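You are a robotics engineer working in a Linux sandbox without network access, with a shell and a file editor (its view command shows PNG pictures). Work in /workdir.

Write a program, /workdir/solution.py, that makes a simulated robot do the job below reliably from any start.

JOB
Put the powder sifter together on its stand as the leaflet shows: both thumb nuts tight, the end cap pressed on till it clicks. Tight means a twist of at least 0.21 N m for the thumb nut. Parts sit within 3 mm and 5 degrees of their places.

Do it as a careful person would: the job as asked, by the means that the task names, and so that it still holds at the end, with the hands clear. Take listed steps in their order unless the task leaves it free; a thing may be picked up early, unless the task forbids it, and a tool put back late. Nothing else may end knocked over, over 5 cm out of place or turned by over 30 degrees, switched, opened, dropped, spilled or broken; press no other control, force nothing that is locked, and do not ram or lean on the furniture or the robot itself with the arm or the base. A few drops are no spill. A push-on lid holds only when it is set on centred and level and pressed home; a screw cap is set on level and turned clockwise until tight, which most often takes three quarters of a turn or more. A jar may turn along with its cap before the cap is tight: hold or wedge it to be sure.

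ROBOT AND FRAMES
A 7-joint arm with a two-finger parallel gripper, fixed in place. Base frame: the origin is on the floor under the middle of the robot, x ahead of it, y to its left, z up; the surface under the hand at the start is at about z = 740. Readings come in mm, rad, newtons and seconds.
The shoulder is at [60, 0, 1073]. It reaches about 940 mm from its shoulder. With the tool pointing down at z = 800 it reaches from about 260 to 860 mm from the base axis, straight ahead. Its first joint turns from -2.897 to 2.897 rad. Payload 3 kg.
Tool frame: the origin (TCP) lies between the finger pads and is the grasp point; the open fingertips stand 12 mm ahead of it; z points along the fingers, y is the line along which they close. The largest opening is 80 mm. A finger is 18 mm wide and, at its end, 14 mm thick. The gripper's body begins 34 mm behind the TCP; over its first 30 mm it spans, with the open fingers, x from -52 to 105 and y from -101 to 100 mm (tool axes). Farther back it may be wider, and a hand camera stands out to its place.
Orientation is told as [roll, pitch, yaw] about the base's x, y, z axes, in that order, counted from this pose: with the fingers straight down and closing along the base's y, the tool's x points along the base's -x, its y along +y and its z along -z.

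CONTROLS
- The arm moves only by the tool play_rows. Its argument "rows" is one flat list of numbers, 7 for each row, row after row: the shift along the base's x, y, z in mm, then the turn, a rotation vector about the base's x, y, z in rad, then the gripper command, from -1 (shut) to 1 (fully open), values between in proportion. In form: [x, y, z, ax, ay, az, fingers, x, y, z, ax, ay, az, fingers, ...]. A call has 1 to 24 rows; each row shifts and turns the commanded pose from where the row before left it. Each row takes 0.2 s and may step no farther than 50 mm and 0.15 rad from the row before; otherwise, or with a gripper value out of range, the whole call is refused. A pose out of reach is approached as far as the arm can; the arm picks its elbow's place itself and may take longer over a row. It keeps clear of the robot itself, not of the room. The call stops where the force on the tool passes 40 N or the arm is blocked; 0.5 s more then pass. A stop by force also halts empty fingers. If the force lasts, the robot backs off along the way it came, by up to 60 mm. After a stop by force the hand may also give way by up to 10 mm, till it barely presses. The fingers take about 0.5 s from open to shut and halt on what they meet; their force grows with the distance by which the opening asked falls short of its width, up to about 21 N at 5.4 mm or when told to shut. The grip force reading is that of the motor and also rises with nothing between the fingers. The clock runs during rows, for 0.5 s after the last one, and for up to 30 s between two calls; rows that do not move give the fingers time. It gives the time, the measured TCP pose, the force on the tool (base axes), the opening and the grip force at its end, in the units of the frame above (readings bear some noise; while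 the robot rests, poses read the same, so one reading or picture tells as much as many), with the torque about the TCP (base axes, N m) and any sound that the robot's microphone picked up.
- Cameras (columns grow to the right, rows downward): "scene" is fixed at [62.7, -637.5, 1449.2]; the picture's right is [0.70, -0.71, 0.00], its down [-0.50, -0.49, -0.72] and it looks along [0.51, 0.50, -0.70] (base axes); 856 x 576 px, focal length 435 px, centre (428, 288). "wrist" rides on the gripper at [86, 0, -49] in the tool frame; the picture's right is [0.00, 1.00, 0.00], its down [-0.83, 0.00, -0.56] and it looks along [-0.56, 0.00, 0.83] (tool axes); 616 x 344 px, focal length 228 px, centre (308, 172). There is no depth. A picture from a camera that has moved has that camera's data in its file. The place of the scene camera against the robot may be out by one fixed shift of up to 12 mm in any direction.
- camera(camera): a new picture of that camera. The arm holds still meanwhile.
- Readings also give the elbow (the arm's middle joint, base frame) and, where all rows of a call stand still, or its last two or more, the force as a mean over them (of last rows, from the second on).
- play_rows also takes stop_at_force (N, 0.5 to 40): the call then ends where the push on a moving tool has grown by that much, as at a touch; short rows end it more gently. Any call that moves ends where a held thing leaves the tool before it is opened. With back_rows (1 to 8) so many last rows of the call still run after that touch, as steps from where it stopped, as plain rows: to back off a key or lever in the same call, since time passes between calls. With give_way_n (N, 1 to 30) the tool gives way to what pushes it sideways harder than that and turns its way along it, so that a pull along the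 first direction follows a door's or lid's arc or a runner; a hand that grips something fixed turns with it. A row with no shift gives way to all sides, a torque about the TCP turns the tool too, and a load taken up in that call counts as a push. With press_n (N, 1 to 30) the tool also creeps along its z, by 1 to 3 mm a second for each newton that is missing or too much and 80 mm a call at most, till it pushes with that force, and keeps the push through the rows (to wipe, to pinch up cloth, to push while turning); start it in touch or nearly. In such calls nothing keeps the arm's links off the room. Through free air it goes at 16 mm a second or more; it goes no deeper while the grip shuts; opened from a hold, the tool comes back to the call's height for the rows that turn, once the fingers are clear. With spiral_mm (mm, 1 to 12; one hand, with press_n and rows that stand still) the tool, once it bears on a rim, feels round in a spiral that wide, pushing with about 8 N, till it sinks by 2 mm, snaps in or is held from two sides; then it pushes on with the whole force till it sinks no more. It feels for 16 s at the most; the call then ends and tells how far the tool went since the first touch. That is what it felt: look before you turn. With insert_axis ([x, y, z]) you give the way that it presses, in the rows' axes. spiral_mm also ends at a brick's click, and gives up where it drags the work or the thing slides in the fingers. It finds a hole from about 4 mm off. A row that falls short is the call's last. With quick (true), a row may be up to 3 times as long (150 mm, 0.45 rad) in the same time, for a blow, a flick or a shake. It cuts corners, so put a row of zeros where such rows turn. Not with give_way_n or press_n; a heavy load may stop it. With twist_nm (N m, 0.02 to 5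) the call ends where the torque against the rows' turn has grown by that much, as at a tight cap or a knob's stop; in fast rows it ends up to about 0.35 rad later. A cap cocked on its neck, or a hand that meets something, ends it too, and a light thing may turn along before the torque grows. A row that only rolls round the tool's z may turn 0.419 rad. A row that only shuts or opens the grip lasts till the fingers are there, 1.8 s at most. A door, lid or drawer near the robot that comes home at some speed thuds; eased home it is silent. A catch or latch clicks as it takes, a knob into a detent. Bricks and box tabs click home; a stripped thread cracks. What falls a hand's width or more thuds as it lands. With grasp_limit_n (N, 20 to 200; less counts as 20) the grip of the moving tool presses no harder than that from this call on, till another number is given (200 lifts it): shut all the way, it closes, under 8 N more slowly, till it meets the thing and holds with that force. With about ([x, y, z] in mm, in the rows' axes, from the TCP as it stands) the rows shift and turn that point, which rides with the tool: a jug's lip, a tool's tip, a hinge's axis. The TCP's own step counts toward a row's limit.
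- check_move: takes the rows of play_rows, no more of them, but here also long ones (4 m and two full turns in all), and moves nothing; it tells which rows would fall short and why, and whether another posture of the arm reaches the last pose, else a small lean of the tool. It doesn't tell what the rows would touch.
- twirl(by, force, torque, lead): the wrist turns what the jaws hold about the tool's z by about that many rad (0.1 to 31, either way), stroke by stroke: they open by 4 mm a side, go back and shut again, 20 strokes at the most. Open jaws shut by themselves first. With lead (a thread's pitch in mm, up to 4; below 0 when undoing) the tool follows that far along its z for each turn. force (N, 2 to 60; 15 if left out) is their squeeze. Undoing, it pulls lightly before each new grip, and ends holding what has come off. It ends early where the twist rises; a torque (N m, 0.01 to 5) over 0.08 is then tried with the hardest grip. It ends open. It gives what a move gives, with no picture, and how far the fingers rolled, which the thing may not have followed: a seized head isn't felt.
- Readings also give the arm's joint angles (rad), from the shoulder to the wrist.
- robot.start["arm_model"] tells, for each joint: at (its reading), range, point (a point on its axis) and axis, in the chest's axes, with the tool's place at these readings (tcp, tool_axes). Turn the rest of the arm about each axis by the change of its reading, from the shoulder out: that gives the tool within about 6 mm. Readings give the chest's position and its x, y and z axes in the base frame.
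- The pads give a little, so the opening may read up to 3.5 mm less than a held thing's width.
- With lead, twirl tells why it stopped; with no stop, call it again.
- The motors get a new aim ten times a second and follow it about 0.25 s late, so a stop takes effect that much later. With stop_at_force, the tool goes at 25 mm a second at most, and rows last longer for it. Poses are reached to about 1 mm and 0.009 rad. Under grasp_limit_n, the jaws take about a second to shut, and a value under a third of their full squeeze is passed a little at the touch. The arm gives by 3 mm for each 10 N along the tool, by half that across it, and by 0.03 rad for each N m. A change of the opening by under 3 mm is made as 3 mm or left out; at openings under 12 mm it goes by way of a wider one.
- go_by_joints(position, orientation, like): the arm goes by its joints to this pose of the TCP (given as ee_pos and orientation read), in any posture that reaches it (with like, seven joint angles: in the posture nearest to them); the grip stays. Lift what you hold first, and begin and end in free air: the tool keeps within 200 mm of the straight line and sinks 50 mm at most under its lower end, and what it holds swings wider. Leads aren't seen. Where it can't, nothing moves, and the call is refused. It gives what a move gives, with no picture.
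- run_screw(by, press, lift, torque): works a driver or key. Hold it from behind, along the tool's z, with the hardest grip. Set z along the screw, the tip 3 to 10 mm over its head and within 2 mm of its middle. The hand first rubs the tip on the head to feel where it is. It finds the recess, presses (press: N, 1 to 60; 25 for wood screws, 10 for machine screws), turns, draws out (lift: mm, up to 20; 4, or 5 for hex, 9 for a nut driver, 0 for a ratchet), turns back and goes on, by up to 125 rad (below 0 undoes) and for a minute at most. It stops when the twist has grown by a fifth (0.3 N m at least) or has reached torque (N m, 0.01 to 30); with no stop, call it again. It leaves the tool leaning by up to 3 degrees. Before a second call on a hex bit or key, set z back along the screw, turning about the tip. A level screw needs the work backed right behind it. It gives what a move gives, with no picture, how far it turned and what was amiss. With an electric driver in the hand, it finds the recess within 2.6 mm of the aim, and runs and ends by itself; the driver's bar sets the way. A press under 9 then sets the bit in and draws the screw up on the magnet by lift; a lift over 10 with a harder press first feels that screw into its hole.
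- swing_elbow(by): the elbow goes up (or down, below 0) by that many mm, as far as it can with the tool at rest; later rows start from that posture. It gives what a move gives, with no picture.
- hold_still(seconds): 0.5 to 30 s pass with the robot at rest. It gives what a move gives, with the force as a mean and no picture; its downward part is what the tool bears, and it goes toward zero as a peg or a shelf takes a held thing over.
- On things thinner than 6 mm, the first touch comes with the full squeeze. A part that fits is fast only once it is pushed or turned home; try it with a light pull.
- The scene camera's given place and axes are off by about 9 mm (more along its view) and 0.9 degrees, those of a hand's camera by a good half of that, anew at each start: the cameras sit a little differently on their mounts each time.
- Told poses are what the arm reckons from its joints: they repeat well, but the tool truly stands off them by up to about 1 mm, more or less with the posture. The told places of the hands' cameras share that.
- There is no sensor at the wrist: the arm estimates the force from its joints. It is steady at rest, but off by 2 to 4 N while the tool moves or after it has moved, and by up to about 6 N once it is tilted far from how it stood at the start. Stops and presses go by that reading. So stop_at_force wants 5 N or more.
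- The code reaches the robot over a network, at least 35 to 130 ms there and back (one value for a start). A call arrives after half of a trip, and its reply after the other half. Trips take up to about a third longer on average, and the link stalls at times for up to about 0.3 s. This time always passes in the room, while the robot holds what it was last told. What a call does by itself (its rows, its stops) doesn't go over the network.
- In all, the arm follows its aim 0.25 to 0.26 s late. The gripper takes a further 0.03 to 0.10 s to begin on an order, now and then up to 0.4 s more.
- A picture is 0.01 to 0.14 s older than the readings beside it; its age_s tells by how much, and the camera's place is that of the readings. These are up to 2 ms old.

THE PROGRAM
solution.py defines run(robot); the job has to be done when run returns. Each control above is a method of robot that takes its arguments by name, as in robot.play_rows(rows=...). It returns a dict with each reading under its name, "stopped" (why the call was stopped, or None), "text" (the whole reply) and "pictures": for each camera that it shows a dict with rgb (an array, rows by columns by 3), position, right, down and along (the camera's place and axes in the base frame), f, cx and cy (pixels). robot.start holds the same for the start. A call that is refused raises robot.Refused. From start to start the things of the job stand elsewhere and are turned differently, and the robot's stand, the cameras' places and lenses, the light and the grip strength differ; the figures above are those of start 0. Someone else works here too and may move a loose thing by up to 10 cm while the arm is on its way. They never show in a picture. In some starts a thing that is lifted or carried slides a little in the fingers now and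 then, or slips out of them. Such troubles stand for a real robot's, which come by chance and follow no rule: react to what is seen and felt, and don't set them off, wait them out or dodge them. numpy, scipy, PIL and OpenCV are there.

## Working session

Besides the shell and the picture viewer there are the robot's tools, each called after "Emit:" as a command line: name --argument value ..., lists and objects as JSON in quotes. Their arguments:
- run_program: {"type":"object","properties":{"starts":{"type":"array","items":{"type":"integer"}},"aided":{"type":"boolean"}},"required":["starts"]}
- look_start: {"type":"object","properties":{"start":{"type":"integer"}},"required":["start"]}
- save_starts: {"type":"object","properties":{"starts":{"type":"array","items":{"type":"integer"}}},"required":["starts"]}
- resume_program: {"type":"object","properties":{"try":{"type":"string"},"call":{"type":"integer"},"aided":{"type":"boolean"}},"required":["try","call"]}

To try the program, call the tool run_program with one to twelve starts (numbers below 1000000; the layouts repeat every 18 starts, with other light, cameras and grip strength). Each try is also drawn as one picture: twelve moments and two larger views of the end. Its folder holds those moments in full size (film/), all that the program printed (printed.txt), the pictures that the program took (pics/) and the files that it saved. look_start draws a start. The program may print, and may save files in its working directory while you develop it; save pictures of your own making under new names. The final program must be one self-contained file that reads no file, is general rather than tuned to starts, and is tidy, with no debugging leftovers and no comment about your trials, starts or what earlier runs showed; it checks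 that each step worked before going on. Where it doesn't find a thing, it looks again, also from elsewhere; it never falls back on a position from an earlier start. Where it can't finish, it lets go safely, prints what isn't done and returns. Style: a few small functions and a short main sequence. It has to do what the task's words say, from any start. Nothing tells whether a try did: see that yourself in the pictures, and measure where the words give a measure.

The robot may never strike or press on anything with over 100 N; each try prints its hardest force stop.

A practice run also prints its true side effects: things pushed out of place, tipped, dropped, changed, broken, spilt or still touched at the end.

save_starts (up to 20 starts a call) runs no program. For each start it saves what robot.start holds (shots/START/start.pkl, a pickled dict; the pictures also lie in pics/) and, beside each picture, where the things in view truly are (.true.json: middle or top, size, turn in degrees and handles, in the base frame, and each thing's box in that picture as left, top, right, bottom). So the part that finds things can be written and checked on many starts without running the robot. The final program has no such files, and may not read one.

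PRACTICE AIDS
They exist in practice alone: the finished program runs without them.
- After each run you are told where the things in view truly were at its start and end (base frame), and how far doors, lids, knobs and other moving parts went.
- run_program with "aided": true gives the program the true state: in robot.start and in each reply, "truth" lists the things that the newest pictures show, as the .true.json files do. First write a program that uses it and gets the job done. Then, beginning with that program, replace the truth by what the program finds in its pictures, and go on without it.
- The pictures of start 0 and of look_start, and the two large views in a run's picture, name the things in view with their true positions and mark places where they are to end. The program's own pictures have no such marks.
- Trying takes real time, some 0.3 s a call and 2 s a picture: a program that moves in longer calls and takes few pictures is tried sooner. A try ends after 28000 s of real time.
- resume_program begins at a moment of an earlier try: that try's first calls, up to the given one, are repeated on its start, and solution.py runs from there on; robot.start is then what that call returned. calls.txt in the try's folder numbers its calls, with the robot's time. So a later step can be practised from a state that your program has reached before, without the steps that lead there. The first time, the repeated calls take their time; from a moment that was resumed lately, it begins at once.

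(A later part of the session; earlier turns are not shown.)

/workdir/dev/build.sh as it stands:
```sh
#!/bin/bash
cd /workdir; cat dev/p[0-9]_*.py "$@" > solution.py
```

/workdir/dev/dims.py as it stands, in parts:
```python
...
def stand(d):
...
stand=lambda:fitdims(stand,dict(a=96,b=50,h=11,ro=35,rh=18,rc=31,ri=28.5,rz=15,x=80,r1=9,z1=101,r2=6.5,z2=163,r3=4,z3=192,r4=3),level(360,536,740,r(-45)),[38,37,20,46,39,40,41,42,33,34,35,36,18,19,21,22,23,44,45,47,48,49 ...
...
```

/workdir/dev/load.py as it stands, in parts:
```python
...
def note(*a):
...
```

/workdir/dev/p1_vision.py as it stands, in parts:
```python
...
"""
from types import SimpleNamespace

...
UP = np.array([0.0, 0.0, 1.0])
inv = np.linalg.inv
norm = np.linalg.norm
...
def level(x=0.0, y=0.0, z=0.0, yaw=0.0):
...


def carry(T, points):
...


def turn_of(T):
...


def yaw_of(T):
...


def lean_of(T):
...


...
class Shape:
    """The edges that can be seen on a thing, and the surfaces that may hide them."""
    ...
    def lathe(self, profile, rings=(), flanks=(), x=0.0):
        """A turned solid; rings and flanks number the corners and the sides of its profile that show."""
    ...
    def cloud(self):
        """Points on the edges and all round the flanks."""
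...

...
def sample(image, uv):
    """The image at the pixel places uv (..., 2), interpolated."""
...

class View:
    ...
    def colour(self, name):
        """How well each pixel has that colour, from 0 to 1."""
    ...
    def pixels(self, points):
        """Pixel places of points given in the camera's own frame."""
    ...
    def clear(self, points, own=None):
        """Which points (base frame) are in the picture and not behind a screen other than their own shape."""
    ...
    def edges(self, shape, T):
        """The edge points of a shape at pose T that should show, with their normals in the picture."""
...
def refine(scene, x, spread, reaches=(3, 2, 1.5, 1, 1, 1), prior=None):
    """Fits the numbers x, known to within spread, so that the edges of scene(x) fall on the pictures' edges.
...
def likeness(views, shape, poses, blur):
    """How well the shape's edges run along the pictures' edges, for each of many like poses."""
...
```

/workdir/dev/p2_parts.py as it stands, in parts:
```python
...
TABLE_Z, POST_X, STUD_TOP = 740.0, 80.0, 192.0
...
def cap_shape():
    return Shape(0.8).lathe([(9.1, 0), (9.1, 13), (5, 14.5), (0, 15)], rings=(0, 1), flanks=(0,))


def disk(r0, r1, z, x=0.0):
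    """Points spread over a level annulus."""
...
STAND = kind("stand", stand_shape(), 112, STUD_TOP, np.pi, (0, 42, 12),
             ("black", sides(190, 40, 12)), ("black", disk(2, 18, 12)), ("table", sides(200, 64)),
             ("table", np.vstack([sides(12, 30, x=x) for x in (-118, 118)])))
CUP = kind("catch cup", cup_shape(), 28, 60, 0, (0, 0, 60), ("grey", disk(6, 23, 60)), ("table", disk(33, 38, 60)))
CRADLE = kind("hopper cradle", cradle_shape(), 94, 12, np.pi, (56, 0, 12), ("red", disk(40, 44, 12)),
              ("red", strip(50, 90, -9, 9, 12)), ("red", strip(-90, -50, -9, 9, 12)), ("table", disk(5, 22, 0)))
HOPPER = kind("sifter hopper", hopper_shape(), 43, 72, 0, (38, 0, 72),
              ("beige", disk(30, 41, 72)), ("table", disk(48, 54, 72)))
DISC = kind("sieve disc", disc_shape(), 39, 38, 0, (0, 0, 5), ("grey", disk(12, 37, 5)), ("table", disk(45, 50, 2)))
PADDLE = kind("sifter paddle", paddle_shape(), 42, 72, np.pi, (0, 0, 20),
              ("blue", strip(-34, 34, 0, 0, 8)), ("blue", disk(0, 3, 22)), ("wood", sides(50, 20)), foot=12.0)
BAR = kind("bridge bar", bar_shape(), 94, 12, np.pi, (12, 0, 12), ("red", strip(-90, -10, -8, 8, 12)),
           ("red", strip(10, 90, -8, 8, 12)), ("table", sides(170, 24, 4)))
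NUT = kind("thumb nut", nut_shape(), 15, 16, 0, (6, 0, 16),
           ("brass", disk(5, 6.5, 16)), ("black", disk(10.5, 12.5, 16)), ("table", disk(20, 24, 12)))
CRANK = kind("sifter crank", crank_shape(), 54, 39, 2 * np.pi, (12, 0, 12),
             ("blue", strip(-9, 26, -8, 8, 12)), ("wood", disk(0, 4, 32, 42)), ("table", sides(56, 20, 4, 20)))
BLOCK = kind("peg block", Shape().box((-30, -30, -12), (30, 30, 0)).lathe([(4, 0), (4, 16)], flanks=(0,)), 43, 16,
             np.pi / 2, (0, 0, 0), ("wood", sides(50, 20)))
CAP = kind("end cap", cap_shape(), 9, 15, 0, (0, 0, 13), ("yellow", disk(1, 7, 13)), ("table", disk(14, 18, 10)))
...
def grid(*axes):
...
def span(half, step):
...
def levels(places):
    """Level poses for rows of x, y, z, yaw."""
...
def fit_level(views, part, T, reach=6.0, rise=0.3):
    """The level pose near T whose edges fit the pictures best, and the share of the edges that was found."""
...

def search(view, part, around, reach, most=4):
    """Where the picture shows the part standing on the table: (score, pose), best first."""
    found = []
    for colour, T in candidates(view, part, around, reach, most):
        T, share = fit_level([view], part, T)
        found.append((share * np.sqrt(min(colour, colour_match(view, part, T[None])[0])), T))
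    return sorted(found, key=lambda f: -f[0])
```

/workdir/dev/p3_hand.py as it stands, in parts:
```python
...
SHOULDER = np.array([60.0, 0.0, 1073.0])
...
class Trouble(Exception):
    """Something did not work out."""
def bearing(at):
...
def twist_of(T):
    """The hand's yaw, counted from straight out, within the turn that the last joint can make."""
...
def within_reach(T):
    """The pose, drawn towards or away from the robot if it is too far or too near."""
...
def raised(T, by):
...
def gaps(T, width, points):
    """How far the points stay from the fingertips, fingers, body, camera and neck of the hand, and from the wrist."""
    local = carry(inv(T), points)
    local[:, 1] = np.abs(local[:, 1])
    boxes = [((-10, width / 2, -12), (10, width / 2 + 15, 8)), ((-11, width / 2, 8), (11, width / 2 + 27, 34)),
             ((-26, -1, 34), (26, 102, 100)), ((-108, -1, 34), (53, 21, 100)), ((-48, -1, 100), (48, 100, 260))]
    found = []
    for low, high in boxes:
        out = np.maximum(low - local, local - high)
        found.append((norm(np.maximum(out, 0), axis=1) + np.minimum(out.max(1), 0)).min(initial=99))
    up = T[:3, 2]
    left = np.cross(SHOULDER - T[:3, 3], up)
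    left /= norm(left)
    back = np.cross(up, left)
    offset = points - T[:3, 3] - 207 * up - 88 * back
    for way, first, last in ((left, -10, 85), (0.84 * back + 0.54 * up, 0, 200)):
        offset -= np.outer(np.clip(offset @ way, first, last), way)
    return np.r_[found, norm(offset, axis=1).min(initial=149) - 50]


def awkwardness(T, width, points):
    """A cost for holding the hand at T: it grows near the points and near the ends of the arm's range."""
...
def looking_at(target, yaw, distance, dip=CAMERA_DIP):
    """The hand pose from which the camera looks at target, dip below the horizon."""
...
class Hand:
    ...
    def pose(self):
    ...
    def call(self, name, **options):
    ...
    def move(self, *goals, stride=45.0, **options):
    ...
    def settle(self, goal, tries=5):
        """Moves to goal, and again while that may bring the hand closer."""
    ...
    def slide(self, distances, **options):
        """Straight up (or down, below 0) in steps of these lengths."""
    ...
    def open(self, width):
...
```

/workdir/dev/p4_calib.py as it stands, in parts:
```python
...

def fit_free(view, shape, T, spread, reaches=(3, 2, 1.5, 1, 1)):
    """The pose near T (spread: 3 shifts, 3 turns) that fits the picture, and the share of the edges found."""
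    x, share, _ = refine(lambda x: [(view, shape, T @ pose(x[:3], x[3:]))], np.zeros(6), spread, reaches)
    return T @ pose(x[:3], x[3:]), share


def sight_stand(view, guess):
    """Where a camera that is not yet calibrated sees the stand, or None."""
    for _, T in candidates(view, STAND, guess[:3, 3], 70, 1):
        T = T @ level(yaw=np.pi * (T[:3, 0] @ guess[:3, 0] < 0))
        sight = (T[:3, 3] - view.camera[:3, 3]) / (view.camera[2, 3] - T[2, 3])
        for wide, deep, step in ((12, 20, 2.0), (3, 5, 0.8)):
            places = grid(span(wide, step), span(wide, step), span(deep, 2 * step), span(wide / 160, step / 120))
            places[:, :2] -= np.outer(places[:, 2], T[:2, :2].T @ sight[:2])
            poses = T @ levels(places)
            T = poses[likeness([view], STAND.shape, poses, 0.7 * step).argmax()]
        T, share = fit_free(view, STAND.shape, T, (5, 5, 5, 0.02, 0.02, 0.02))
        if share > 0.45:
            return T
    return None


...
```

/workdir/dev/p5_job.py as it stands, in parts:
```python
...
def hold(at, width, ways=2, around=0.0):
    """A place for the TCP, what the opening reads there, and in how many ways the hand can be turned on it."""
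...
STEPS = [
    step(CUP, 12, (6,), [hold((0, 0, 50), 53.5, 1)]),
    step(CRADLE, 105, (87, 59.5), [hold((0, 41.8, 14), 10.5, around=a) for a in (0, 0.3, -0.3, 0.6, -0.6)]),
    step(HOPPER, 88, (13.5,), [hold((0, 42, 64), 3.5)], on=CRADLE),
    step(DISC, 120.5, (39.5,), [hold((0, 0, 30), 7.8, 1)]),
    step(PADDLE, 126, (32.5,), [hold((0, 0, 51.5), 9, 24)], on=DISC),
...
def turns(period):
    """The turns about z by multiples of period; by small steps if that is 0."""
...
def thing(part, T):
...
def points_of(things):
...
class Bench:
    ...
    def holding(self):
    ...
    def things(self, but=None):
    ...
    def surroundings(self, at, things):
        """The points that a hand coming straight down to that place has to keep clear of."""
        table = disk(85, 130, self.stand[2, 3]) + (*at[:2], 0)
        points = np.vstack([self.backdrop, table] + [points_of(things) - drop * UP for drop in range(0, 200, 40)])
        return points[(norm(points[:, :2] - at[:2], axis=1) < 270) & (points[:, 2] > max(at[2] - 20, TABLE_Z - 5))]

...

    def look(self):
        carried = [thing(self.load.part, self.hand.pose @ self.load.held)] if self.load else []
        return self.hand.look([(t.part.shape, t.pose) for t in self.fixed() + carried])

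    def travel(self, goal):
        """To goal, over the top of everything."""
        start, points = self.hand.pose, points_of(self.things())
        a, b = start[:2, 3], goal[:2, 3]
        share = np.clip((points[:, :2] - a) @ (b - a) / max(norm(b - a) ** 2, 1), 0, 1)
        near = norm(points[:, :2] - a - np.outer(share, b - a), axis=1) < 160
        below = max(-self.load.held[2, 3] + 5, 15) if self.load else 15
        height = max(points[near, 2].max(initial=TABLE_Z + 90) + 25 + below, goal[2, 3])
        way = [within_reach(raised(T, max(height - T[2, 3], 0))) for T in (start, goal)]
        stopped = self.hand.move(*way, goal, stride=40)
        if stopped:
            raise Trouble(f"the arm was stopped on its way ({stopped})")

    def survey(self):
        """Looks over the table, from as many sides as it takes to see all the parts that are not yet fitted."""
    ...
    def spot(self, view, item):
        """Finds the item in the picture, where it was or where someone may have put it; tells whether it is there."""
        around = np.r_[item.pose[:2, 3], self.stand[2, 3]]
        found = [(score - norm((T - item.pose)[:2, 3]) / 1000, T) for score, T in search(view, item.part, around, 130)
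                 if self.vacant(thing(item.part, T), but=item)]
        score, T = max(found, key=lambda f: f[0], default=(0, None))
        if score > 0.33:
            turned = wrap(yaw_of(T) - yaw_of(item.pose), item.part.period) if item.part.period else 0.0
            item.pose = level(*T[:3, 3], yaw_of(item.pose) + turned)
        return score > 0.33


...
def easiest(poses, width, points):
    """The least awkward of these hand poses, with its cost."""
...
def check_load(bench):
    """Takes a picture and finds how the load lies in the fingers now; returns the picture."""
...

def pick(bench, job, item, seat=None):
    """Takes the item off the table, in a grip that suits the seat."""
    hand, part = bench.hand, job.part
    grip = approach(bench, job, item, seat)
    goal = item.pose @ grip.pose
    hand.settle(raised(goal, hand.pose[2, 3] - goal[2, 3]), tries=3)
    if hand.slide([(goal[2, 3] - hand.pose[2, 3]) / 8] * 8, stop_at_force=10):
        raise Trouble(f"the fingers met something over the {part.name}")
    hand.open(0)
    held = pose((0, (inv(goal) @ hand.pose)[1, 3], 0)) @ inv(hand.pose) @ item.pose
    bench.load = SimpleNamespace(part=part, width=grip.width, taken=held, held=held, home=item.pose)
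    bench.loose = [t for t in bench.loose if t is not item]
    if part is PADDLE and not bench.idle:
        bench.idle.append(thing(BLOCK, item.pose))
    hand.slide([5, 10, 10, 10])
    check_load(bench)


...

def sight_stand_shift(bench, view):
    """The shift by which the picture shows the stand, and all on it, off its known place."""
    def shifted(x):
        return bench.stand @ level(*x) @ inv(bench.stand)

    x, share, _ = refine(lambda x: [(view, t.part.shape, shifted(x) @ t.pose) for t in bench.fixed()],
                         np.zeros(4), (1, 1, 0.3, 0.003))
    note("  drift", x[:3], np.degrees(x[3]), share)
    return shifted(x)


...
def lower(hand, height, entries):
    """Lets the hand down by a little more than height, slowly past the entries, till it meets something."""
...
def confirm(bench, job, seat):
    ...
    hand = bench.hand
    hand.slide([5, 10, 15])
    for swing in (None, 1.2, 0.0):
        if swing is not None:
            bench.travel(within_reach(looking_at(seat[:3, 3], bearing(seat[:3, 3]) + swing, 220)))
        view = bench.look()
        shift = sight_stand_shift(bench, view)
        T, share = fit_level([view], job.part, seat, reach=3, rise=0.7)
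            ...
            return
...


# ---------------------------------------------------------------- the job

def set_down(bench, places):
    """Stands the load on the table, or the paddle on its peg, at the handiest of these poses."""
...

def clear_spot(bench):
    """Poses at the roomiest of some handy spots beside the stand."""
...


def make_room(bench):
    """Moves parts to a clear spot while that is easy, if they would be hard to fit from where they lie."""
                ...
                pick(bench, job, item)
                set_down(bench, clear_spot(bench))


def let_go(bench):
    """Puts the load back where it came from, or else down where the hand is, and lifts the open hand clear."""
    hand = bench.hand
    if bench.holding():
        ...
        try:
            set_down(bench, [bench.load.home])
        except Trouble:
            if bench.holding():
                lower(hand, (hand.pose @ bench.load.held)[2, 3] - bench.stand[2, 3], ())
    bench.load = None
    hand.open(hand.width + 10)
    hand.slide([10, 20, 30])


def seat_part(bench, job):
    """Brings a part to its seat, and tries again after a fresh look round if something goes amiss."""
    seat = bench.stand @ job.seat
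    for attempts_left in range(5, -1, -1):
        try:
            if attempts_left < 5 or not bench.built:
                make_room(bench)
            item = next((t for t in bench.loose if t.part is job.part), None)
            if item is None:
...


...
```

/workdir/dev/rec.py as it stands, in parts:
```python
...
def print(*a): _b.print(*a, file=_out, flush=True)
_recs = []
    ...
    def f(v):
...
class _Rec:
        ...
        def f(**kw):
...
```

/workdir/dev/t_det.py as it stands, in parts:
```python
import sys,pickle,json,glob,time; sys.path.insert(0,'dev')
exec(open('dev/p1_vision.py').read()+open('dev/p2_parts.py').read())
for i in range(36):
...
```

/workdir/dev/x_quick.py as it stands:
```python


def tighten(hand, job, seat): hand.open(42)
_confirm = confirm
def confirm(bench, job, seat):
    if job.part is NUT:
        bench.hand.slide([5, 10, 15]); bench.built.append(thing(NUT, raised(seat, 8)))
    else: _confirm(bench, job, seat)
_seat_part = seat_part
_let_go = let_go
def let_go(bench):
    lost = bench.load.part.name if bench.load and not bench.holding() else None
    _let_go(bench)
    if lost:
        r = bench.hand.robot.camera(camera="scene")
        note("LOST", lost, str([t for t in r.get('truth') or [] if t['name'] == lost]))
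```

View /tmp/m.jpg

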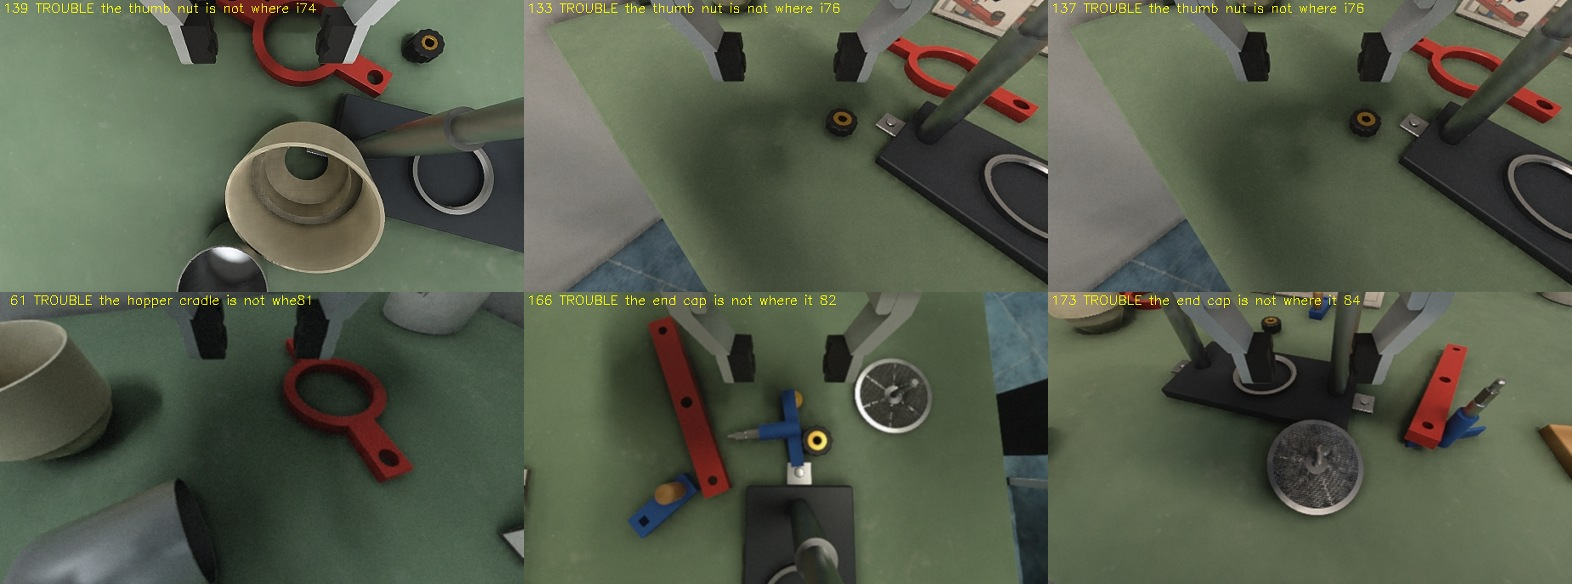

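```bash
cd /workdir && cp -r dev dev_015 && python3 - <<'E'
import re
def sub(path, a, b, n=1):
    s=open(path).read(); assert s.count(a)>=1, (path,a); open(path,'w').write(s.replace(a,b) if n==0 else s.replace(a,b,n))
P2,P3,P4,P5='dev/p2_parts.py','dev/p3_hand.py','dev/p4_calib.py','dev/p5_job.py'
sub(P2,'''    return Shape(0.8).lathe([(9.1, 0), (9.1, 13), (5, 14.5), (0, 15)], rings=(0, 1), flanks=(0,))''',
'''    return Shape(0.8).lathe([(3.3, 7), (3.3, 0), (9.1, 0), (9.1, 13), (5, 14.5), (0, 15)], rings=(1, 2, 3), flanks=(2,))''')
# fit_free over several views, moved next to the other fits
s=open(P4).read(); a=s.index('def fit_free'); b=s.index('def sight_stand'); open(P4,'w').write(s[:a]+s[b:])
sub(P4,'fit_free(view, STAND.shape, T,','fit_free([view], STAND, T,')
sub(P2,'def search(view','''def fit_free(views, part, T, spread, reaches=(3, 2, 1.5, 1, 1)):
    """The same for any pose near T; spread tells how far it may be off, as 3 shifts and 3 turns."""
    x, share, _ = refine(lambda x: [(view, part.shape, T @ pose(x[:3], x[3:])) for view in views], np.zeros(6), spread, reaches)
    return T @ pose(x[:3], x[3:]), share


def search(view''')
open(P2,'a').write('''

# How a part may come to rest after a fall: roll and pitch in degrees, and its height over the table.
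RESTS = {
    CUP.name: [(0, 0, 0), (90, 0, 0)],
    CRADLE.name: [(0, 0, 0), (0, 8, 0), (8, 0, 0)],
    HOPPER.name: [(roll, 0, 0) for roll in (0, 25, 50, 65, 90, 180)],
    DISC.name: [(0, 0, 0), (12, 0, 0), (138, 0, 0)],
    PADDLE.name: [(0, 0, 0), (0, 0, PADDLE.foot), (90, 0, 0), (98, 0, 0)],
    BAR.name: [(0, 0, 0), (0, 6, 0), (90, 0, 0)],
    NUT.name: [(roll, 0, 0) for roll in (0, 46, 90, 180)],
    CRANK.name: [(0, 0, 0), (97, 0, 0), (-97, 0, 0), (0, 150, 0)],
    CAP.name: [(roll, 0, 0) for roll in (0, 90, 180)],
}
OPEN_ENDS = {CUP.name: CUP.height, CAP.name: 0}


def resting(part, T, height):
    """The pose, raised or lowered till the part's lowest point is at that height."""
    return pose((height - carry(T, part.cloud)[:, 2].min()) * UP) @ T


def hollowness(views, part, T):
    """How much darker the open end of the cup or the cap looks than its closed end."""
    total = 0.0
    for view in views:
        for z in (0, part.height):
            spots = carry(T, disk(0, part.radius / 5, z))
            sight = view.camera[:3, 3] - spots[0]
            facing = max(np.sign(z - 1) * sight @ T[:3, 2] / norm(sight), 0) * view.clear(spots).all()
            darkness = -0.7 - sample(view.tint, view.pixels(carry(inv(view.camera), spots)))[:, 2].mean()
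            total += facing * darkness * (1 if z == OPEN_ENDS[part.name] else -1)
    return total


def fit_fallen(views, part, around):
    """The pose of a part that lies any way up near around (x, y, table height), and the share of its edges found."""
    masks = [cv2.GaussianBlur(view.colour(part.patches[0][0]) + 1 - view.colour("table"), (0, 0), 1.5) / 2 for view in views]
    middle = part.cloud.mean(0)
    core = (middle + 0.93 * (part.cloud - middle))[::len(part.cloud) // 80 + 1]

    def filled(poses):
        local = [inv(view.camera) @ poses for view in views]
        return np.mean([sample(mask, view.pixels(core @ T[:, :3, :3].transpose(0, 2, 1) + T[:, None, :3, 3])).mean(1)
                        for view, mask, T in zip(views, masks, local)], axis=0)

    def best_near(T, reach, step, blur):
        poses = levels(grid(span(reach, step), span(reach, step), [0], [0])) @ T
        scores = likeness(views, part.shape, poses, blur) + 0.5 * filled(poses)
        return scores.max(), poses[scores.argmax()]

    rough, fitted = [], []
    for roll, pitch, lift in RESTS[part.name]:
        for yaw in np.arange(0, 2 * np.pi, min(5 / part.radius, 0.26)) if part.period or roll % 180 else [0]:
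            T = level(*around, yaw) @ pose(turn=np.radians((roll, pitch, 0))) @ pose(-middle)
            rough.append(best_near(resting(part, T, around[2] + lift), 15 + part.radius / 5, 2.5, 2.0))
    for _, T in sorted(rough, key=lambda f: -f[0])[:16]:
        T, share = fit_free(views, part, best_near(T, 3, 1, 1.0)[1], (2, 2, 2, 0.05, 0.05, 0.05))
        count = sum(len(view.edges(part.shape, T)[0]) for view in views)
        fitted.append(((share - 0.4) * count * filled(T[None])[0], T, share))
    _, T, share = max(fitted, key=lambda f: f[0])
    if part.name in OPEN_ENDS and abs(T[2, 2]) < 0.5 and hollowness(views, part, T) < 0:
        T = T @ pose((0, 0, part.height), (np.pi, 0, 0))
    return T, share
''')
sub(P3,'''    """How far the points stay from the fingertips, fingers, body, camera and neck of the hand, and from the wrist."""''',
'''    """How far the points and the table stay from the hand's fingertips, fingers, body, camera and neck, and from the wrist."""''')
sub(P3,'''        found.append((norm(np.maximum(out, 0), axis=1) + np.minimum(out.max(1), 0)).min(initial=99))
''','''        lowest = T[2, 3] - abs(T[2, 1]) * high[1] + np.minimum(T[2, :3] * low, T[2, :3] * high)[::2].sum()
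        found.append((norm(np.maximum(out, 0), axis=1) + np.minimum(out.max(1), 0)).min(initial=lowest - TABLE_Z + spare))
''')
sub(P3,'''    for low, high in boxes:
''','''    for (low, high), spare in zip(boxes, (8, 2, 2, 2, 2)):
''')
sub(P5,'''        table = disk(85, 130, self.stand[2, 3]) + (*at[:2], 0)
        points = np.vstack([self.backdrop, table] + [points_of(things) - drop * UP for drop in range(0, 200, 40)])
''','''        points = np.vstack([self.backdrop] + [points_of(things) - drop * UP for drop in range(0, 200, 40)])
''')
sub(P5,'''    def travel(self, goal):''','''    def look_at(self, target, swing, distance):
        """A picture of target from that side, taken from higher up if things are in the hand's way."""
        goal = within_reach(looking_at(target, bearing(target) + swing, distance))
        while gaps(goal, 80, self.surroundings(goal[:3, 3], self.things())).min() < 25 and goal[2, 3] < TABLE_Z + 330:
            goal = within_reach(raised(goal, 20))
        self.hand.fingers = 1.0
        self.travel(goal)
        return self.look()

    def travel(self, goal):''')
sub(P5,'''        if swing is not None:
            bench.travel(within_reach(looking_at(seat[:3, 3], bearing(seat[:3, 3]) + swing, 220)))
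        view = bench.look()
''','''        view = bench.look() if swing is None else bench.look_at(seat[:3, 3], swing, 220)
''')
sub(P5,'''        score, T = max(found, key=lambda f: f[0], default=(0, None))
        if score > 0.33:
            turned''','''        T, share = fit_level([view], item.part, item.pose, reach=3)
        score, T = max(found + [(0.7 * share, T)], key=lambda f: f[0])
        if score > 0.33:
            turned''')
E
grep -n "TABLE_Z" dev/p*.py | head -20; grep -h " mount " runs/01[4-6]*/log.txt | awk '{print $(NF-2)}' | sort | uniq -c | tr '\n' ' '; python3 - <<'E'
import pickle
L=pickle.load(open('/workdir/runs/016_start80/rec.pkl','rb')); print(L[5][2]['text']); print(L[0][2]['arm_model'])
E
```

```text
dev/p2_parts.py:5:TABLE_Z, POST_X, STUD_TOP = 740.0, 80.0, 192.0
dev/p3_hand.py:59:        found.append((norm(np.maximum(out, 0), axis=1) + np.minimum(out.max(1), 0)).min(initial=lowest - TABLE_Z + spare))
dev/p4_calib.py:50:        found = [f for view in views for f in candidates(view, STAND, (0, 0, TABLE_Z), 900, 1)]
dev/p5_job.py:100:        return points[(norm(points[:, :2] - at[:2], axis=1) < 270) & (points[:, 2] > max(at[2] - 20, TABLE_Z - 5))]
dev/p5_job.py:114:        while gaps(goal, 80, self.surroundings(goal[:3, 3], self.things())).min() < 25 and goal[2, 3] < TABLE_Z + 330:
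dev/p5_job.py:127:        height = max(points[near, 2].max(initial=TABLE_Z + 90) + 25 + below, goal[2, 3])
      1 738.7]       1 739.1]       1 739.4]       1 739.5]       2 739.6]       3 739.7]       1 739.9]       1 740.0]       4 740.1]       3 740.2]       1 740.3]       2 740.4]       2 740.5]       2 740.6]       1 740.7]       2 740.9]       1 741.2]       1 741.3] clock: 18.9
ee_pos: [342.7, 440.6, 1015.4]
orientation: [0.005, 0.508, 1.293]
ft_force: [-3.1, -2.7, -0.3]
wrist_torque: [0.14, -0.28, 0.1]
gripper_width: 80.0
grip_force: 0.0
joint angles: [0.613, 0.318, 0.483, 1.791, -0.227, 1.578, -0.122]
elbow: [175.1, 128.0, 1350.1]
joints allow a turn about the tool's z of: [2.269, -4.014]
chest position: [0.1, -0.1, 1072.9]
chest axes: [[1.0, 0.0, 0.0], [0.0, 1.0, -0.0001], [0.0, 0.0001, 1.0]]
{'at': [0.85015, -0.21188, 0.69202, 1.99875, 0.14015, 1.30655, 1.49418], 'range': [[-2.86234, 2.86234], [-1.72788, 1.72788], [-2.86234, 2.86234], [0.10472, 3.03687], [-2.86234, 2.86234], [-0.57596, 3.12414], [-3.64774, 2.07694]], 'point': [[60.0, 0.0, 0.0], [60.0, 0.0, 0.0], [16.1, -49.9, 308.9], [17.6, 31.5, 322.3], [35.9, 423.3, 302.0], [35.9, 423.3, 302.0], [42.5, 511.3, 195.2]], 'axis': [[0.0, 0.0, 1.0], [-0.7514, 0.6599, 0.0], [-0.1388, -0.158, 0.9776], [-0.9902, 0.0393, -0.1342], [0.0733, 0.9632, -0.2584], [-0.9971, 0.0761, 0.0007], [-0.0005, 0.003, -1.0]], 'slides': [False, False, False, False, False, False, False], 'tcp': [42.5, 511.6, 95.2], 'tool_axes': [[-1.0, -0.0005, 0.0005], [-0.0005, 1.0, 0.003], [-0.0005, 0.003, -1.0]]}
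```

```bash
cd /workdir && python3 - <<'E'
def sub(path, a, b):
    s=open(path).read(); assert s.count(a)==1, (path,a,s.count(a)); open(path,'w').write(s.replace(a,b))
P5='dev/p5_job.py'
sub(P5,'''# ---------------------------------------------------------------- the job
''','''# ---------------------------------------------------------------- parts that have fallen

# Holds that serve only to turn a part over.
SPARE_HOLDS = {
    CRADLE.name: [hold((66, 0, 7), 23.4)],
    HOPPER.name: [hold((0, 0, 20), 70, 1)],
    CRANK.name: [hold((21, 0, 6), 64, around=0) and [(level(21, 0, 6, way * np.pi / 2), 64) for way in (-1, 1)]],
}


def stray_spots(bench, views, part):
    """Places on the table where the part's colours show and no known thing accounts for them, likeliest first."""
    xs, ys = span(640, 3), span(330, 3)
    spots = carry(bench.stand, grid(xs, ys, [np.ptp(part.cloud, axis=0).min() / 2.5]))
    tallies = np.zeros((3, len(spots)))
    for view in views:
        free = np.ones(view.rgb.shape[:2], np.float32)
        for t in bench.loose + bench.idle + bench.built:
            cv2.fillConvexPoly(free, cv2.convexHull(view.pixels(carry(inv(view.camera) @ t.pose, t.part.cloud)).astype(np.int32)), 0)
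        own = np.max([view.colour(colour) for colour, _ in part.patches if colour != "table"], axis=0)
        masks = np.dstack([free, free * own, free * view.colour("table")])
        tallies += sample(masks, view.pixels(carry(inv(view.camera), spots))).T * view.clear(spots)
    looks, own, bare = tallies.reshape(3, len(xs), -1)
    blobs = cv2.morphologyEx((own > 0.45 * looks + 0.1).astype(np.uint8), cv2.MORPH_CLOSE, np.ones((5, 5)))
    _, _, stats, middles = cv2.connectedComponentsWithStats(blobs)
    bare = cv2.blur(bare, (45, 45)) / cv2.blur(looks + 1e-3, (45, 45))
    found = []
    for area, (column, row) in zip(9 * stats[1:, cv2.CC_STAT_AREA], np.round(middles[1:]).astype(int)):
        full = np.prod(np.sort(np.ptp(part.cloud, axis=0))[1:]) * 0.5
        found.append((bare[row, column] * min(area / full, full / area) ** 0.5, carry(bench.stand, (xs[row], ys[column], 0))))
    found = sorted(found, key=lambda f: -f[0])[:4]
    note("  strays", part.name, *[f"{spot[:2].round()}{score:.2f}" for score, spot in found])
    return [spot for score, spot in found if score > 0.12]


def inspect(bench, part, spots):
    """Looks at these spots from three sides each till the part is found; returns its pose, or None."""
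    for spot in spots:
        views = [bench.look_at(spot, swing, 170 + part.radius) for swing in (2.9, 0.8, -1.3)]
        T, share = fit_fallen(views, part, spot)
        note("  inspected", part.name, T[:3, 3], np.degrees(lean_of(T)), share)
        if share > 0.45:
            return T
    return None


def stands(item):
    height = item.pose[2, 3] - TABLE_Z
    return lean_of(item.pose) < 0.05 and min(abs(height), abs(height - item.part.foot)) < 3.5


def clear_of_table(T, opening):
    """The hand pose, raised if need be till the fingertips are just clear of the table."""
    return raised(T, max(TABLE_Z + 2.5 - T[2, 3] + np.abs(T[2, :3]) @ (9, opening / 2 + 14, 12), 0))


def choose_turn(bench, job, item, spot):
    """The grip on a fallen part, and the hand's pose at the spot, that together bring it nearest to upright."""
    part, here = item.part, bench.surroundings(item.pose[:3, 3], bench.things(but=item))
    here, options = np.vstack([here, points_of([item])]), []
    for rank, ways in enumerate(job.holds + SPARE_HOLDS.get(part.name, [])):
        for (T, width), turn, lean in product(ways, turns(part.period), span(np.pi, 0.07)):
            opening = min(width + 20, 80)
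            goal = item.pose @ turn @ raised(T, min(part.height - 5 - T[2, 3], 0)) @ pose(turn=(0, lean, 0)) @ pose(5 * UP)
            if lean_of(goal) < 1.2 and abs(goal[2, 1]) < 0.3:
                goal = clear_of_table(goal, opening)
                cost = 8 * rank + 300 * goal[2, 1] ** 2 + 30 * lean_of(goal) + awkwardness(goal, opening, here)
                options.append((cost, SimpleNamespace(pose=inv(item.pose) @ goal, width=width, opening=opening)))
    best = (np.inf, None, None)
    for (cost, grip), lean in product([option for option in options if option[0] < 500], span(1.0, 0.05)):
        T = resting(part, level(*spot, bearing(spot)) @ pose(turn=(0, lean, 0)) @ inv(grip.pose), spot[2] + 1)
        release = clear_of_table(raised(T, 6 * min(lean_of(T), 1)) @ grip.pose, grip.opening)
        best = min(best, (cost + awkwardness(release, grip.opening, np.zeros((0, 3))) + 1100 * lean_of(T), grip, release),
                   key=lambda option: option[0])
    if best[0] > 1100 * lean_of(item.pose) + 400:
        raise Trouble(f"the hand cannot get at the fallen {part.name}")
    _, grip, release = best
    middle = pose(carry(release @ inv(grip.pose), part.cloud).mean(0) * (1, 1, 0))
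    releases = [level(*spot[:2]) @ turn @ inv(middle) @ release for turn in turns(0)]
    note("  turn", best[0], "gaps", gaps(item.pose @ grip.pose, grip.opening, here), gaps(release, grip.opening, np.zeros((0, 3))), "leans", np.degrees(lean_of(item.pose @ grip.pose)), np.degrees(lean_of(release)), "left", np.degrees(lean_of(release @ inv(grip.pose))), "twist", twist_of(item.pose @ grip.pose), "width", grip.width)
    return grip, easiest(releases, grip.opening, bench.surroundings(spot, bench.things(but=item)))[0]


def stand_up(bench, job, item):
    """Takes a fallen part to a clear spot and lets it go there as upright as the hand can turn it; returns the spot."""
    hand, spot = bench.hand, clear_spot(bench)
    grip, release = choose_turn(bench, job, item, spot)
    hand.fingers = grip.opening / 40 - 1
    bench.travel(item.pose @ grip.pose @ pose(50 * UP))
    item.pose, share = fit_free([bench.look()], item.part, item.pose, (1.5, 1.5, 0.3, 0.01, 0.01, 0.01))
    goal = clear_of_table(item.pose @ grip.pose, grip.opening)
    hand.settle(goal @ pose(35 * UP), tries=3)
    note("  over", share, (inv(goal) @ hand.pose)[:3, 3], np.degrees(turn_of(inv(goal) @ hand.pose)), hand.reply["joint angles"])
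    if share < 0.35 or norm(turn_of(inv(goal) @ hand.pose)) > 0.06 or hand.move(goal, stride=4, stop_at_force=10):
        raise Trouble(f"the fingers do not get round the fallen {item.part.name}")
    take(bench, item, grip, inv(hand.pose) @ item.pose)
    note("  taken", hand.width)
    bench.travel(raised(release, 20))
    hand.move(release, stride=2.5, stop_at_force=6)
    note("  release", hand.width, (hand.pose - release)[:3, 3], hand.reply["stopped"])
    bench.load = None
    bench.loose.append(item)
    item.pose = release @ inv(grip.pose)
    hand.open(grip.opening)
    hand.move(hand.pose @ pose(50 * UP), stride=10)
    return spot


def topple(bench, item):
    """Tips the bar off its edge with a fingertip, to the side where there is more room; returns where it will lie."""
    hand, middle = bench.hand, carry(item.pose, (0, 0, 6))
    points = bench.surroundings(middle, bench.things(but=item))
    poses = [level(*middle[:2], TABLE_Z + 30, yaw_of(item.pose) + way) @ level(x) for way in (0, np.pi) for x in (0, 30, -30)]
    start = easiest(poses, 80, points)[0]
    side = max((-1, 1), key=lambda side: norm(points - middle - 50 * side * start[:3, 1], axis=1).min(initial=99))
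    hand.fingers = 30 / 40 - 1
    bench.travel(raised(start, 30))
    hand.move(start, start @ level(y=27 * side), stride=4, stop_at_force=10)
    hand.slide([10, 20, 20])
    return (middle + 18 * side * start[:3, 1]) * (1, 1, 0) + bench.stand[2, 3] * UP


def recover(bench, suspect):
    """Looks over the table afresh, finds the suspect part and any that is missing however they lie, and stands them up."""
    views, jobs, found = bench.survey(), STEPS[len(bench.built):], []
    bench.loose = [t for t in bench.loose if t.part is not suspect]
    for job in jobs:
        if sum(t.part is job.part for t in bench.loose) < sum(other.part is job.part for other in jobs):
            T = inspect(bench, job.part, stray_spots(bench, views, job.part))
            if T is not None:
                bench.loose.append(thing(job.part, T))
                found.append((job, bench.loose[-1]))
    for job, item in found:
        for turns_left in range(4, -1, -1):
            if stands(item):
                item.pose = level(*item.pose[:3, 3], yaw_of(item.pose))
                break
            if not turns_left:
                raise Trouble(f"the {job.part.name} does not stay upright")
            note("RIGHTING", job.part.name)
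            on_edge = job.part is BAR and abs(item.pose[2, 1]) > 0.7
            T = inspect(bench, job.part, [topple(bench, item) if on_edge else stand_up(bench, job, item)])
            if T is None:
                raise Trouble(f"the {job.part.name} has rolled away")
            item.pose = T


# ---------------------------------------------------------------- the job
''')
sub(P5,'''[hold((21, 0, 6), 64, around=0) and [(level(21, 0, 6, way * np.pi / 2), 64) for way in (-1, 1)]]''','''[hold((0, 21, 6), 64, around=-np.pi / 2)]''')
sub(P5,'''def pick(bench, job, item, seat=None):''','''def take(bench, item, grip, held):
    """Shuts the fingers on the item, which then lies in them at held, and lifts it."""
    bench.hand.open(0)
    bench.load = SimpleNamespace(part=item.part, width=grip.width, taken=held, held=held, home=item.pose)
    bench.loose = [t for t in bench.loose if t is not item]
    bench.hand.slide([5, 10, 10, 10])
    check_load(bench)


def pick(bench, job, item, seat=None):''')
sub(P5,'''    hand.open(0)
    held = pose((0, (inv(goal) @ hand.pose)[1, 3], 0)) @ inv(hand.pose) @ item.pose
    bench.load = SimpleNamespace(part=part, width=grip.width, taken=held, held=held, home=item.pose)
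    bench.loose = [t for t in bench.loose if t is not item]
    if part is PADDLE and not bench.idle:
        bench.idle.append(thing(BLOCK, item.pose))
    hand.slide([5, 10, 10, 10])
    check_load(bench)
''','''    if part is PADDLE and not bench.idle:
        bench.idle.append(thing(BLOCK, item.pose))
    take(bench, item, grip, goal)
''')
sub(P5,'''def take(bench, item, grip, held):
    """Shuts the fingers on the item, which then lies in them at held, and lifts it."""
    bench.hand.open(0)
''','''def take(bench, item, grip, goal):
    """Shuts the fingers on the item, which draws it to their middle, and lifts it."""
    hand = bench.hand
    hand.open(0)
    held = pose((0, (inv(goal) @ hand.pose)[1, 3], 0)) @ inv(hand.pose) @ item.pose
''')
sub(P5,'''    bench.hand.slide([5, 10, 10, 10])
    check_load''','''    hand.slide([5, 10, 10, 10])
    check_load''')
sub(P5,'take(bench, item, grip, inv(hand.pose) @ item.pose)','take(bench, item, grip, goal)')
s=open(P5).read(); a=s.index('def clear_spot'); b=s.index('def make_room')
s=s[:a]+s[b:]; s=s.replace('''# Holds that serve only''','''@@# Holds that serve only''')
s=s.replace('@@','')
s=s.replace('''    def look(self):
        carried''','''    def clear_spot(self, but=None):
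        """The roomiest of some handy spots beside the stand."""
        spots = carry(self.stand, grid(np.r_[-400:-199:25, 200:401:25], span(100, 25), [0]))
        spots = spots[np.abs(norm((spots - SHOULDER)[:, :2], axis=1) - 550) < 130]
        return spots[norm(spots[:, None, :2] - points_of(self.things(but))[::3, :2], axis=2).min(1).argmax()]

    def look(self):
        carried''')
s=s.replace('bench.hand, clear_spot(bench)','bench.hand, bench.clear_spot(but=item)').replace('set_down(bench, clear_spot(bench))','set_down(bench, [pose(bench.clear_spot()) @ turn for turn in turns(0)])')
open(P5,'w').write(s)
sub(P5,'''        try:
            set_down(bench, [bench.load.home])
        except Trouble:
            if bench.holding():
                lower(hand, (hand.pose @ bench.load.held)[2, 3] - bench.stand[2, 3], ())
''','''        if lean_of(bench.load.home) < 0.05:
            with suppress(Trouble):
                set_down(bench, [bench.load.home])
    if bench.holding():
        lower(hand, carry(hand.pose @ bench.load.held, bench.load.part.cloud)[:, 2].min() - bench.stand[2, 3], ())
''')
sub(P5,'''    seat = bench.stand @ job.seat
    for attempts_left in range(5, -1, -1):
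        try:
            if attempts_left < 5 or not bench.built:
                make_room(bench)
''','''    seat, suspect = bench.stand @ job.seat, None
    for attempts_left in range(5, -1, -1):
        try:
            if suspect:
                recover(bench, suspect)
            if suspect or not bench.built:
                make_room(bench)
''')
sub(P5,'''            let_go(bench)
            bench.survey()
''','''            suspect = bench.load.part if bench.load else job.part
            let_go(bench)
''')
sub('dev/p1_vision.py','from types import','from contextlib import suppress\nfrom itertools import product\nfrom types import')
E
grep -n "def hold" -A4 dev/p5_job.py
```

```text
15:def hold(at, width, ways=2, around=0.0):
16-    """A place for the TCP, what the opening reads there, and in how many ways the hand can be turned on it."""
17-    return [(level(yaw=around) @ level(*at, 2 * np.pi * way / ways), width) for way in range(ways)]
18-
19-
--
88:    def holding(self):
89-        return self.load is not None and self.hand.width > self.load.width - 2
90-
91-    def fixed(self):
92-        return [thing(STAND, self.stand), *self.built]
```

```bash
cd /workdir && cat > dev/x_tip.py <<'E'


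_put = put
_rng = []
TIPS = TIPLIST
def put(bench, places, entries, proud=0.0, sight=lambda view: np.eye(4)):
    hand, part = bench.hand, bench.load.part
    if not _rng:
        _rng.append(np.random.default_rng(int(hand.robot.start['pictures']['wrist']['rgb'].sum())))
        _rng.append(set(_rng[0].choice(TIPS, min(NTIPS, len(TIPS)), replace=False)))
    rng, todo = _rng
    name = part.name.split()[-1]
    if entries == (16,) or name not in todo:
        return _put(bench, places, entries, proud, sight)
    todo.remove(name)
    spot = bench.clear_spot() + (*rng.uniform(-25, 25, 2), 0)
    if part in (CRADLE, DISC) or (part is BAR and rng.random() < 0.3):
        T = bench.stand @ level(rng.choice((-1, 1)) * rng.uniform(30, 70), -(part.radius + 38), 40, np.pi / 2 + rng.uniform(-.3, .3))
        goal = easiest([T @ turn @ inv(bench.load.held) for turn in turns(part.period)], 40, bench.surroundings(T[:3, 3], bench.things()))[0]
        bench.travel(goal)
    else:
        tilt = (rng.uniform(1.0, 1.2), 0, 0) if part in (BAR, CRANK) else (0, rng.uniform(1.0, 1.35), 0)
        goal = level(*spot[:2], TABLE_Z + 140, bearing(spot) + (1.5 if part in (BAR, CRANK) else 2.8)) @ pose(turn=tilt)
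        if part in (BAR, CRANK): goal = level(*spot[:2], TABLE_Z + 150, bearing(spot) + 1.57) @ pose(turn=(-tilt[0], 0, 0))
        bench.travel(level(*spot[:2], 1000, yaw_of(goal)))
        hand.move(raised(goal, 60), goal)
    hand.open(bench.load.width + 25); hand.call("hold_still", seconds=1.5)
    hand.move(raised(hand.pose, 60), level(*hand.pose[:2, 3], 1000, yaw_of(goal))); hand.open(0)
    raise Trouble("TIPPED on purpose")
_inspect = inspect
def inspect(bench, part, spots):
    T = _inspect(bench, part, spots)
    for name, kw, r in _recs[0].log[::-1]:
        ts = [t for t in r.get('truth') or [] if t['name'] == part.name]
        if ts: break
    if ts:
        c = carry(T, (21 if part is CRANK else 0, 0, part.height / 2)) if T is not None else np.zeros(3)
        t = min(ts, key=lambda t: norm(t['centre'] - c)); note("  INSPECT truth", part.name, t['centre'], t['tilt'], "est", -1 if T is None else np.degrees(lean_of(T)), "off", c - t['centre'])
    return T
E
cat > dev/tip.sh <<'E'
#!/bin/bash
cd /workdir; sed "s/TIPLIST/$1/; s/NTIPS/$2/" dev/x_tip.py > /tmp/x_tip.py; dev/build.sh dev/x_quick.py /tmp/x_tip.py dev/rec.py
E
chmod +x dev/tip.sh; dev/tip.sh "'cup cradle hopper disc paddle bar nut crank cap'.split()" 9; python3 -c "import solution" && rm -f log.txt
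```

```text
(no output)
```

Emit:
run_program --starts '[85,86]' --aided true

```text
start 85: the program ran to its end; ended at 1379 s after 564 calls; force stops 1, the hardest at 40 N; side effects: none; picture: runs/017_start85/film.png
truly, at the start (base frame, mm): catch cup middle [620.0, 132.0, 770.0], turned 88.0 degrees; hopper cradle middle [627.0, 460.0, 746.0], turned 122.0 degrees; sifter hopper middle [391.0, 347.0, 776.0], turned 92.0 degrees; sieve disc middle [394.0, 28.0, 759.0], turned -86.0 degrees; sifter paddle middle [538.0, -24.0, 788.0], turned -87.0 degrees; bridge bar middle [780.0, -46.0, 746.0], turned 13.0 degrees; sifter crank middle [717.0, 195.0, 759.0], turned -119.0 degrees; thumb nut middle [368.0, 458.0, 748.0], turned -52.0 degrees; thumb nut middle [394.0, 128.0, 748.0], turned -136.0 degrees; end cap middle [430.0, 202.0, 748.0], turned 18.0 degrees
truly, at the end (base frame, mm): catch cup middle [530.0, 220.0, 782.0], turned -56.0 degrees; hopper cradle middle [531.0, 220.0, 851.0], turned 90.0 degrees; sifter hopper middle [532.0, 220.0, 864.0], turned 161.0 degrees; sieve disc middle [531.0, 221.0, 880.0], turned -161.0 degrees; sifter paddle middle [561.0, 511.0, 748.0], turned 121.0 degrees; bridge bar middle [780.0, -46.0, 746.0], turned 13.0 degrees; sifter crank middle [717.0, 195.0, 759.0], turned -119.0 degrees; thumb nut middle [368.0, 458.0, 748.0], turned -52.0 degrees; thumb nut middle [394.0, 128.0, 748.0], turned -136.0 degrees; end cap middle [430.0, 202.0, 748.0], turned 18.0 degrees; leaflet middle [885.0, 273.0, 873.0], turned -87.0 degrees

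start 86: the program ran to its end; ended at 526 s after 199 calls; force stops 0; side effects: none; picture: runs/017_start86/film.png
truly, at the start (base frame, mm): catch cup middle [257.0, 689.0, 770.0], turned 75.0 degrees; hopper cradle middle [43.0, 720.0, 746.0], turned 47.0 degrees; sifter hopper middle [63.0, 557.0, 776.0], turned -175.0 degrees; sieve disc middle [418.0, 255.0, 759.0], turned -43.0 degrees; sifter paddle middle [442.0, 372.0, 788.0], turned -46.0 degrees; bridge bar middle [571.0, 403.0, 746.0], turned 111.0 degrees; sifter crank middle [419.0, 504.0, 759.0], turned -108.0 degrees; thumb nut middle [237.0, 450.0, 748.0], turned -49.0 degrees; thumb nut middle [176.0, 492.0, 748.0], turned 47.0 degrees; end cap middle [359.0, 436.0, 748.0], turned 9.0 degrees
truly, at the end (base frame, mm): hopper cradle middle [43.0, 720.0, 746.0], turned 47.0 degrees; sifter hopper middle [63.0, 557.0, 776.0], turned -175.0 degrees; sieve disc middle [418.0, 255.0, 759.0], turned -43.0 degrees; sifter paddle middle [442.0, 372.0, 788.0], turned -46.0 degrees; bridge bar middle [571.0, 403.0, 746.0], turned 111.0 degrees; sifter crank middle [419.0, 504.0, 759.0], turned -108.0 degrees; thumb nut middle [237.0, 450.0, 748.0], turned -49.0 degrees; thumb nut middle [176.0, 492.0, 748.0], turned 47.0 degrees; end cap middle [359.0, 436.0, 748.0], turned 9.0 degrees; sealed baking soda tub middle [198.0, 1174.0, 804.0], turned -45.0 degrees
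```

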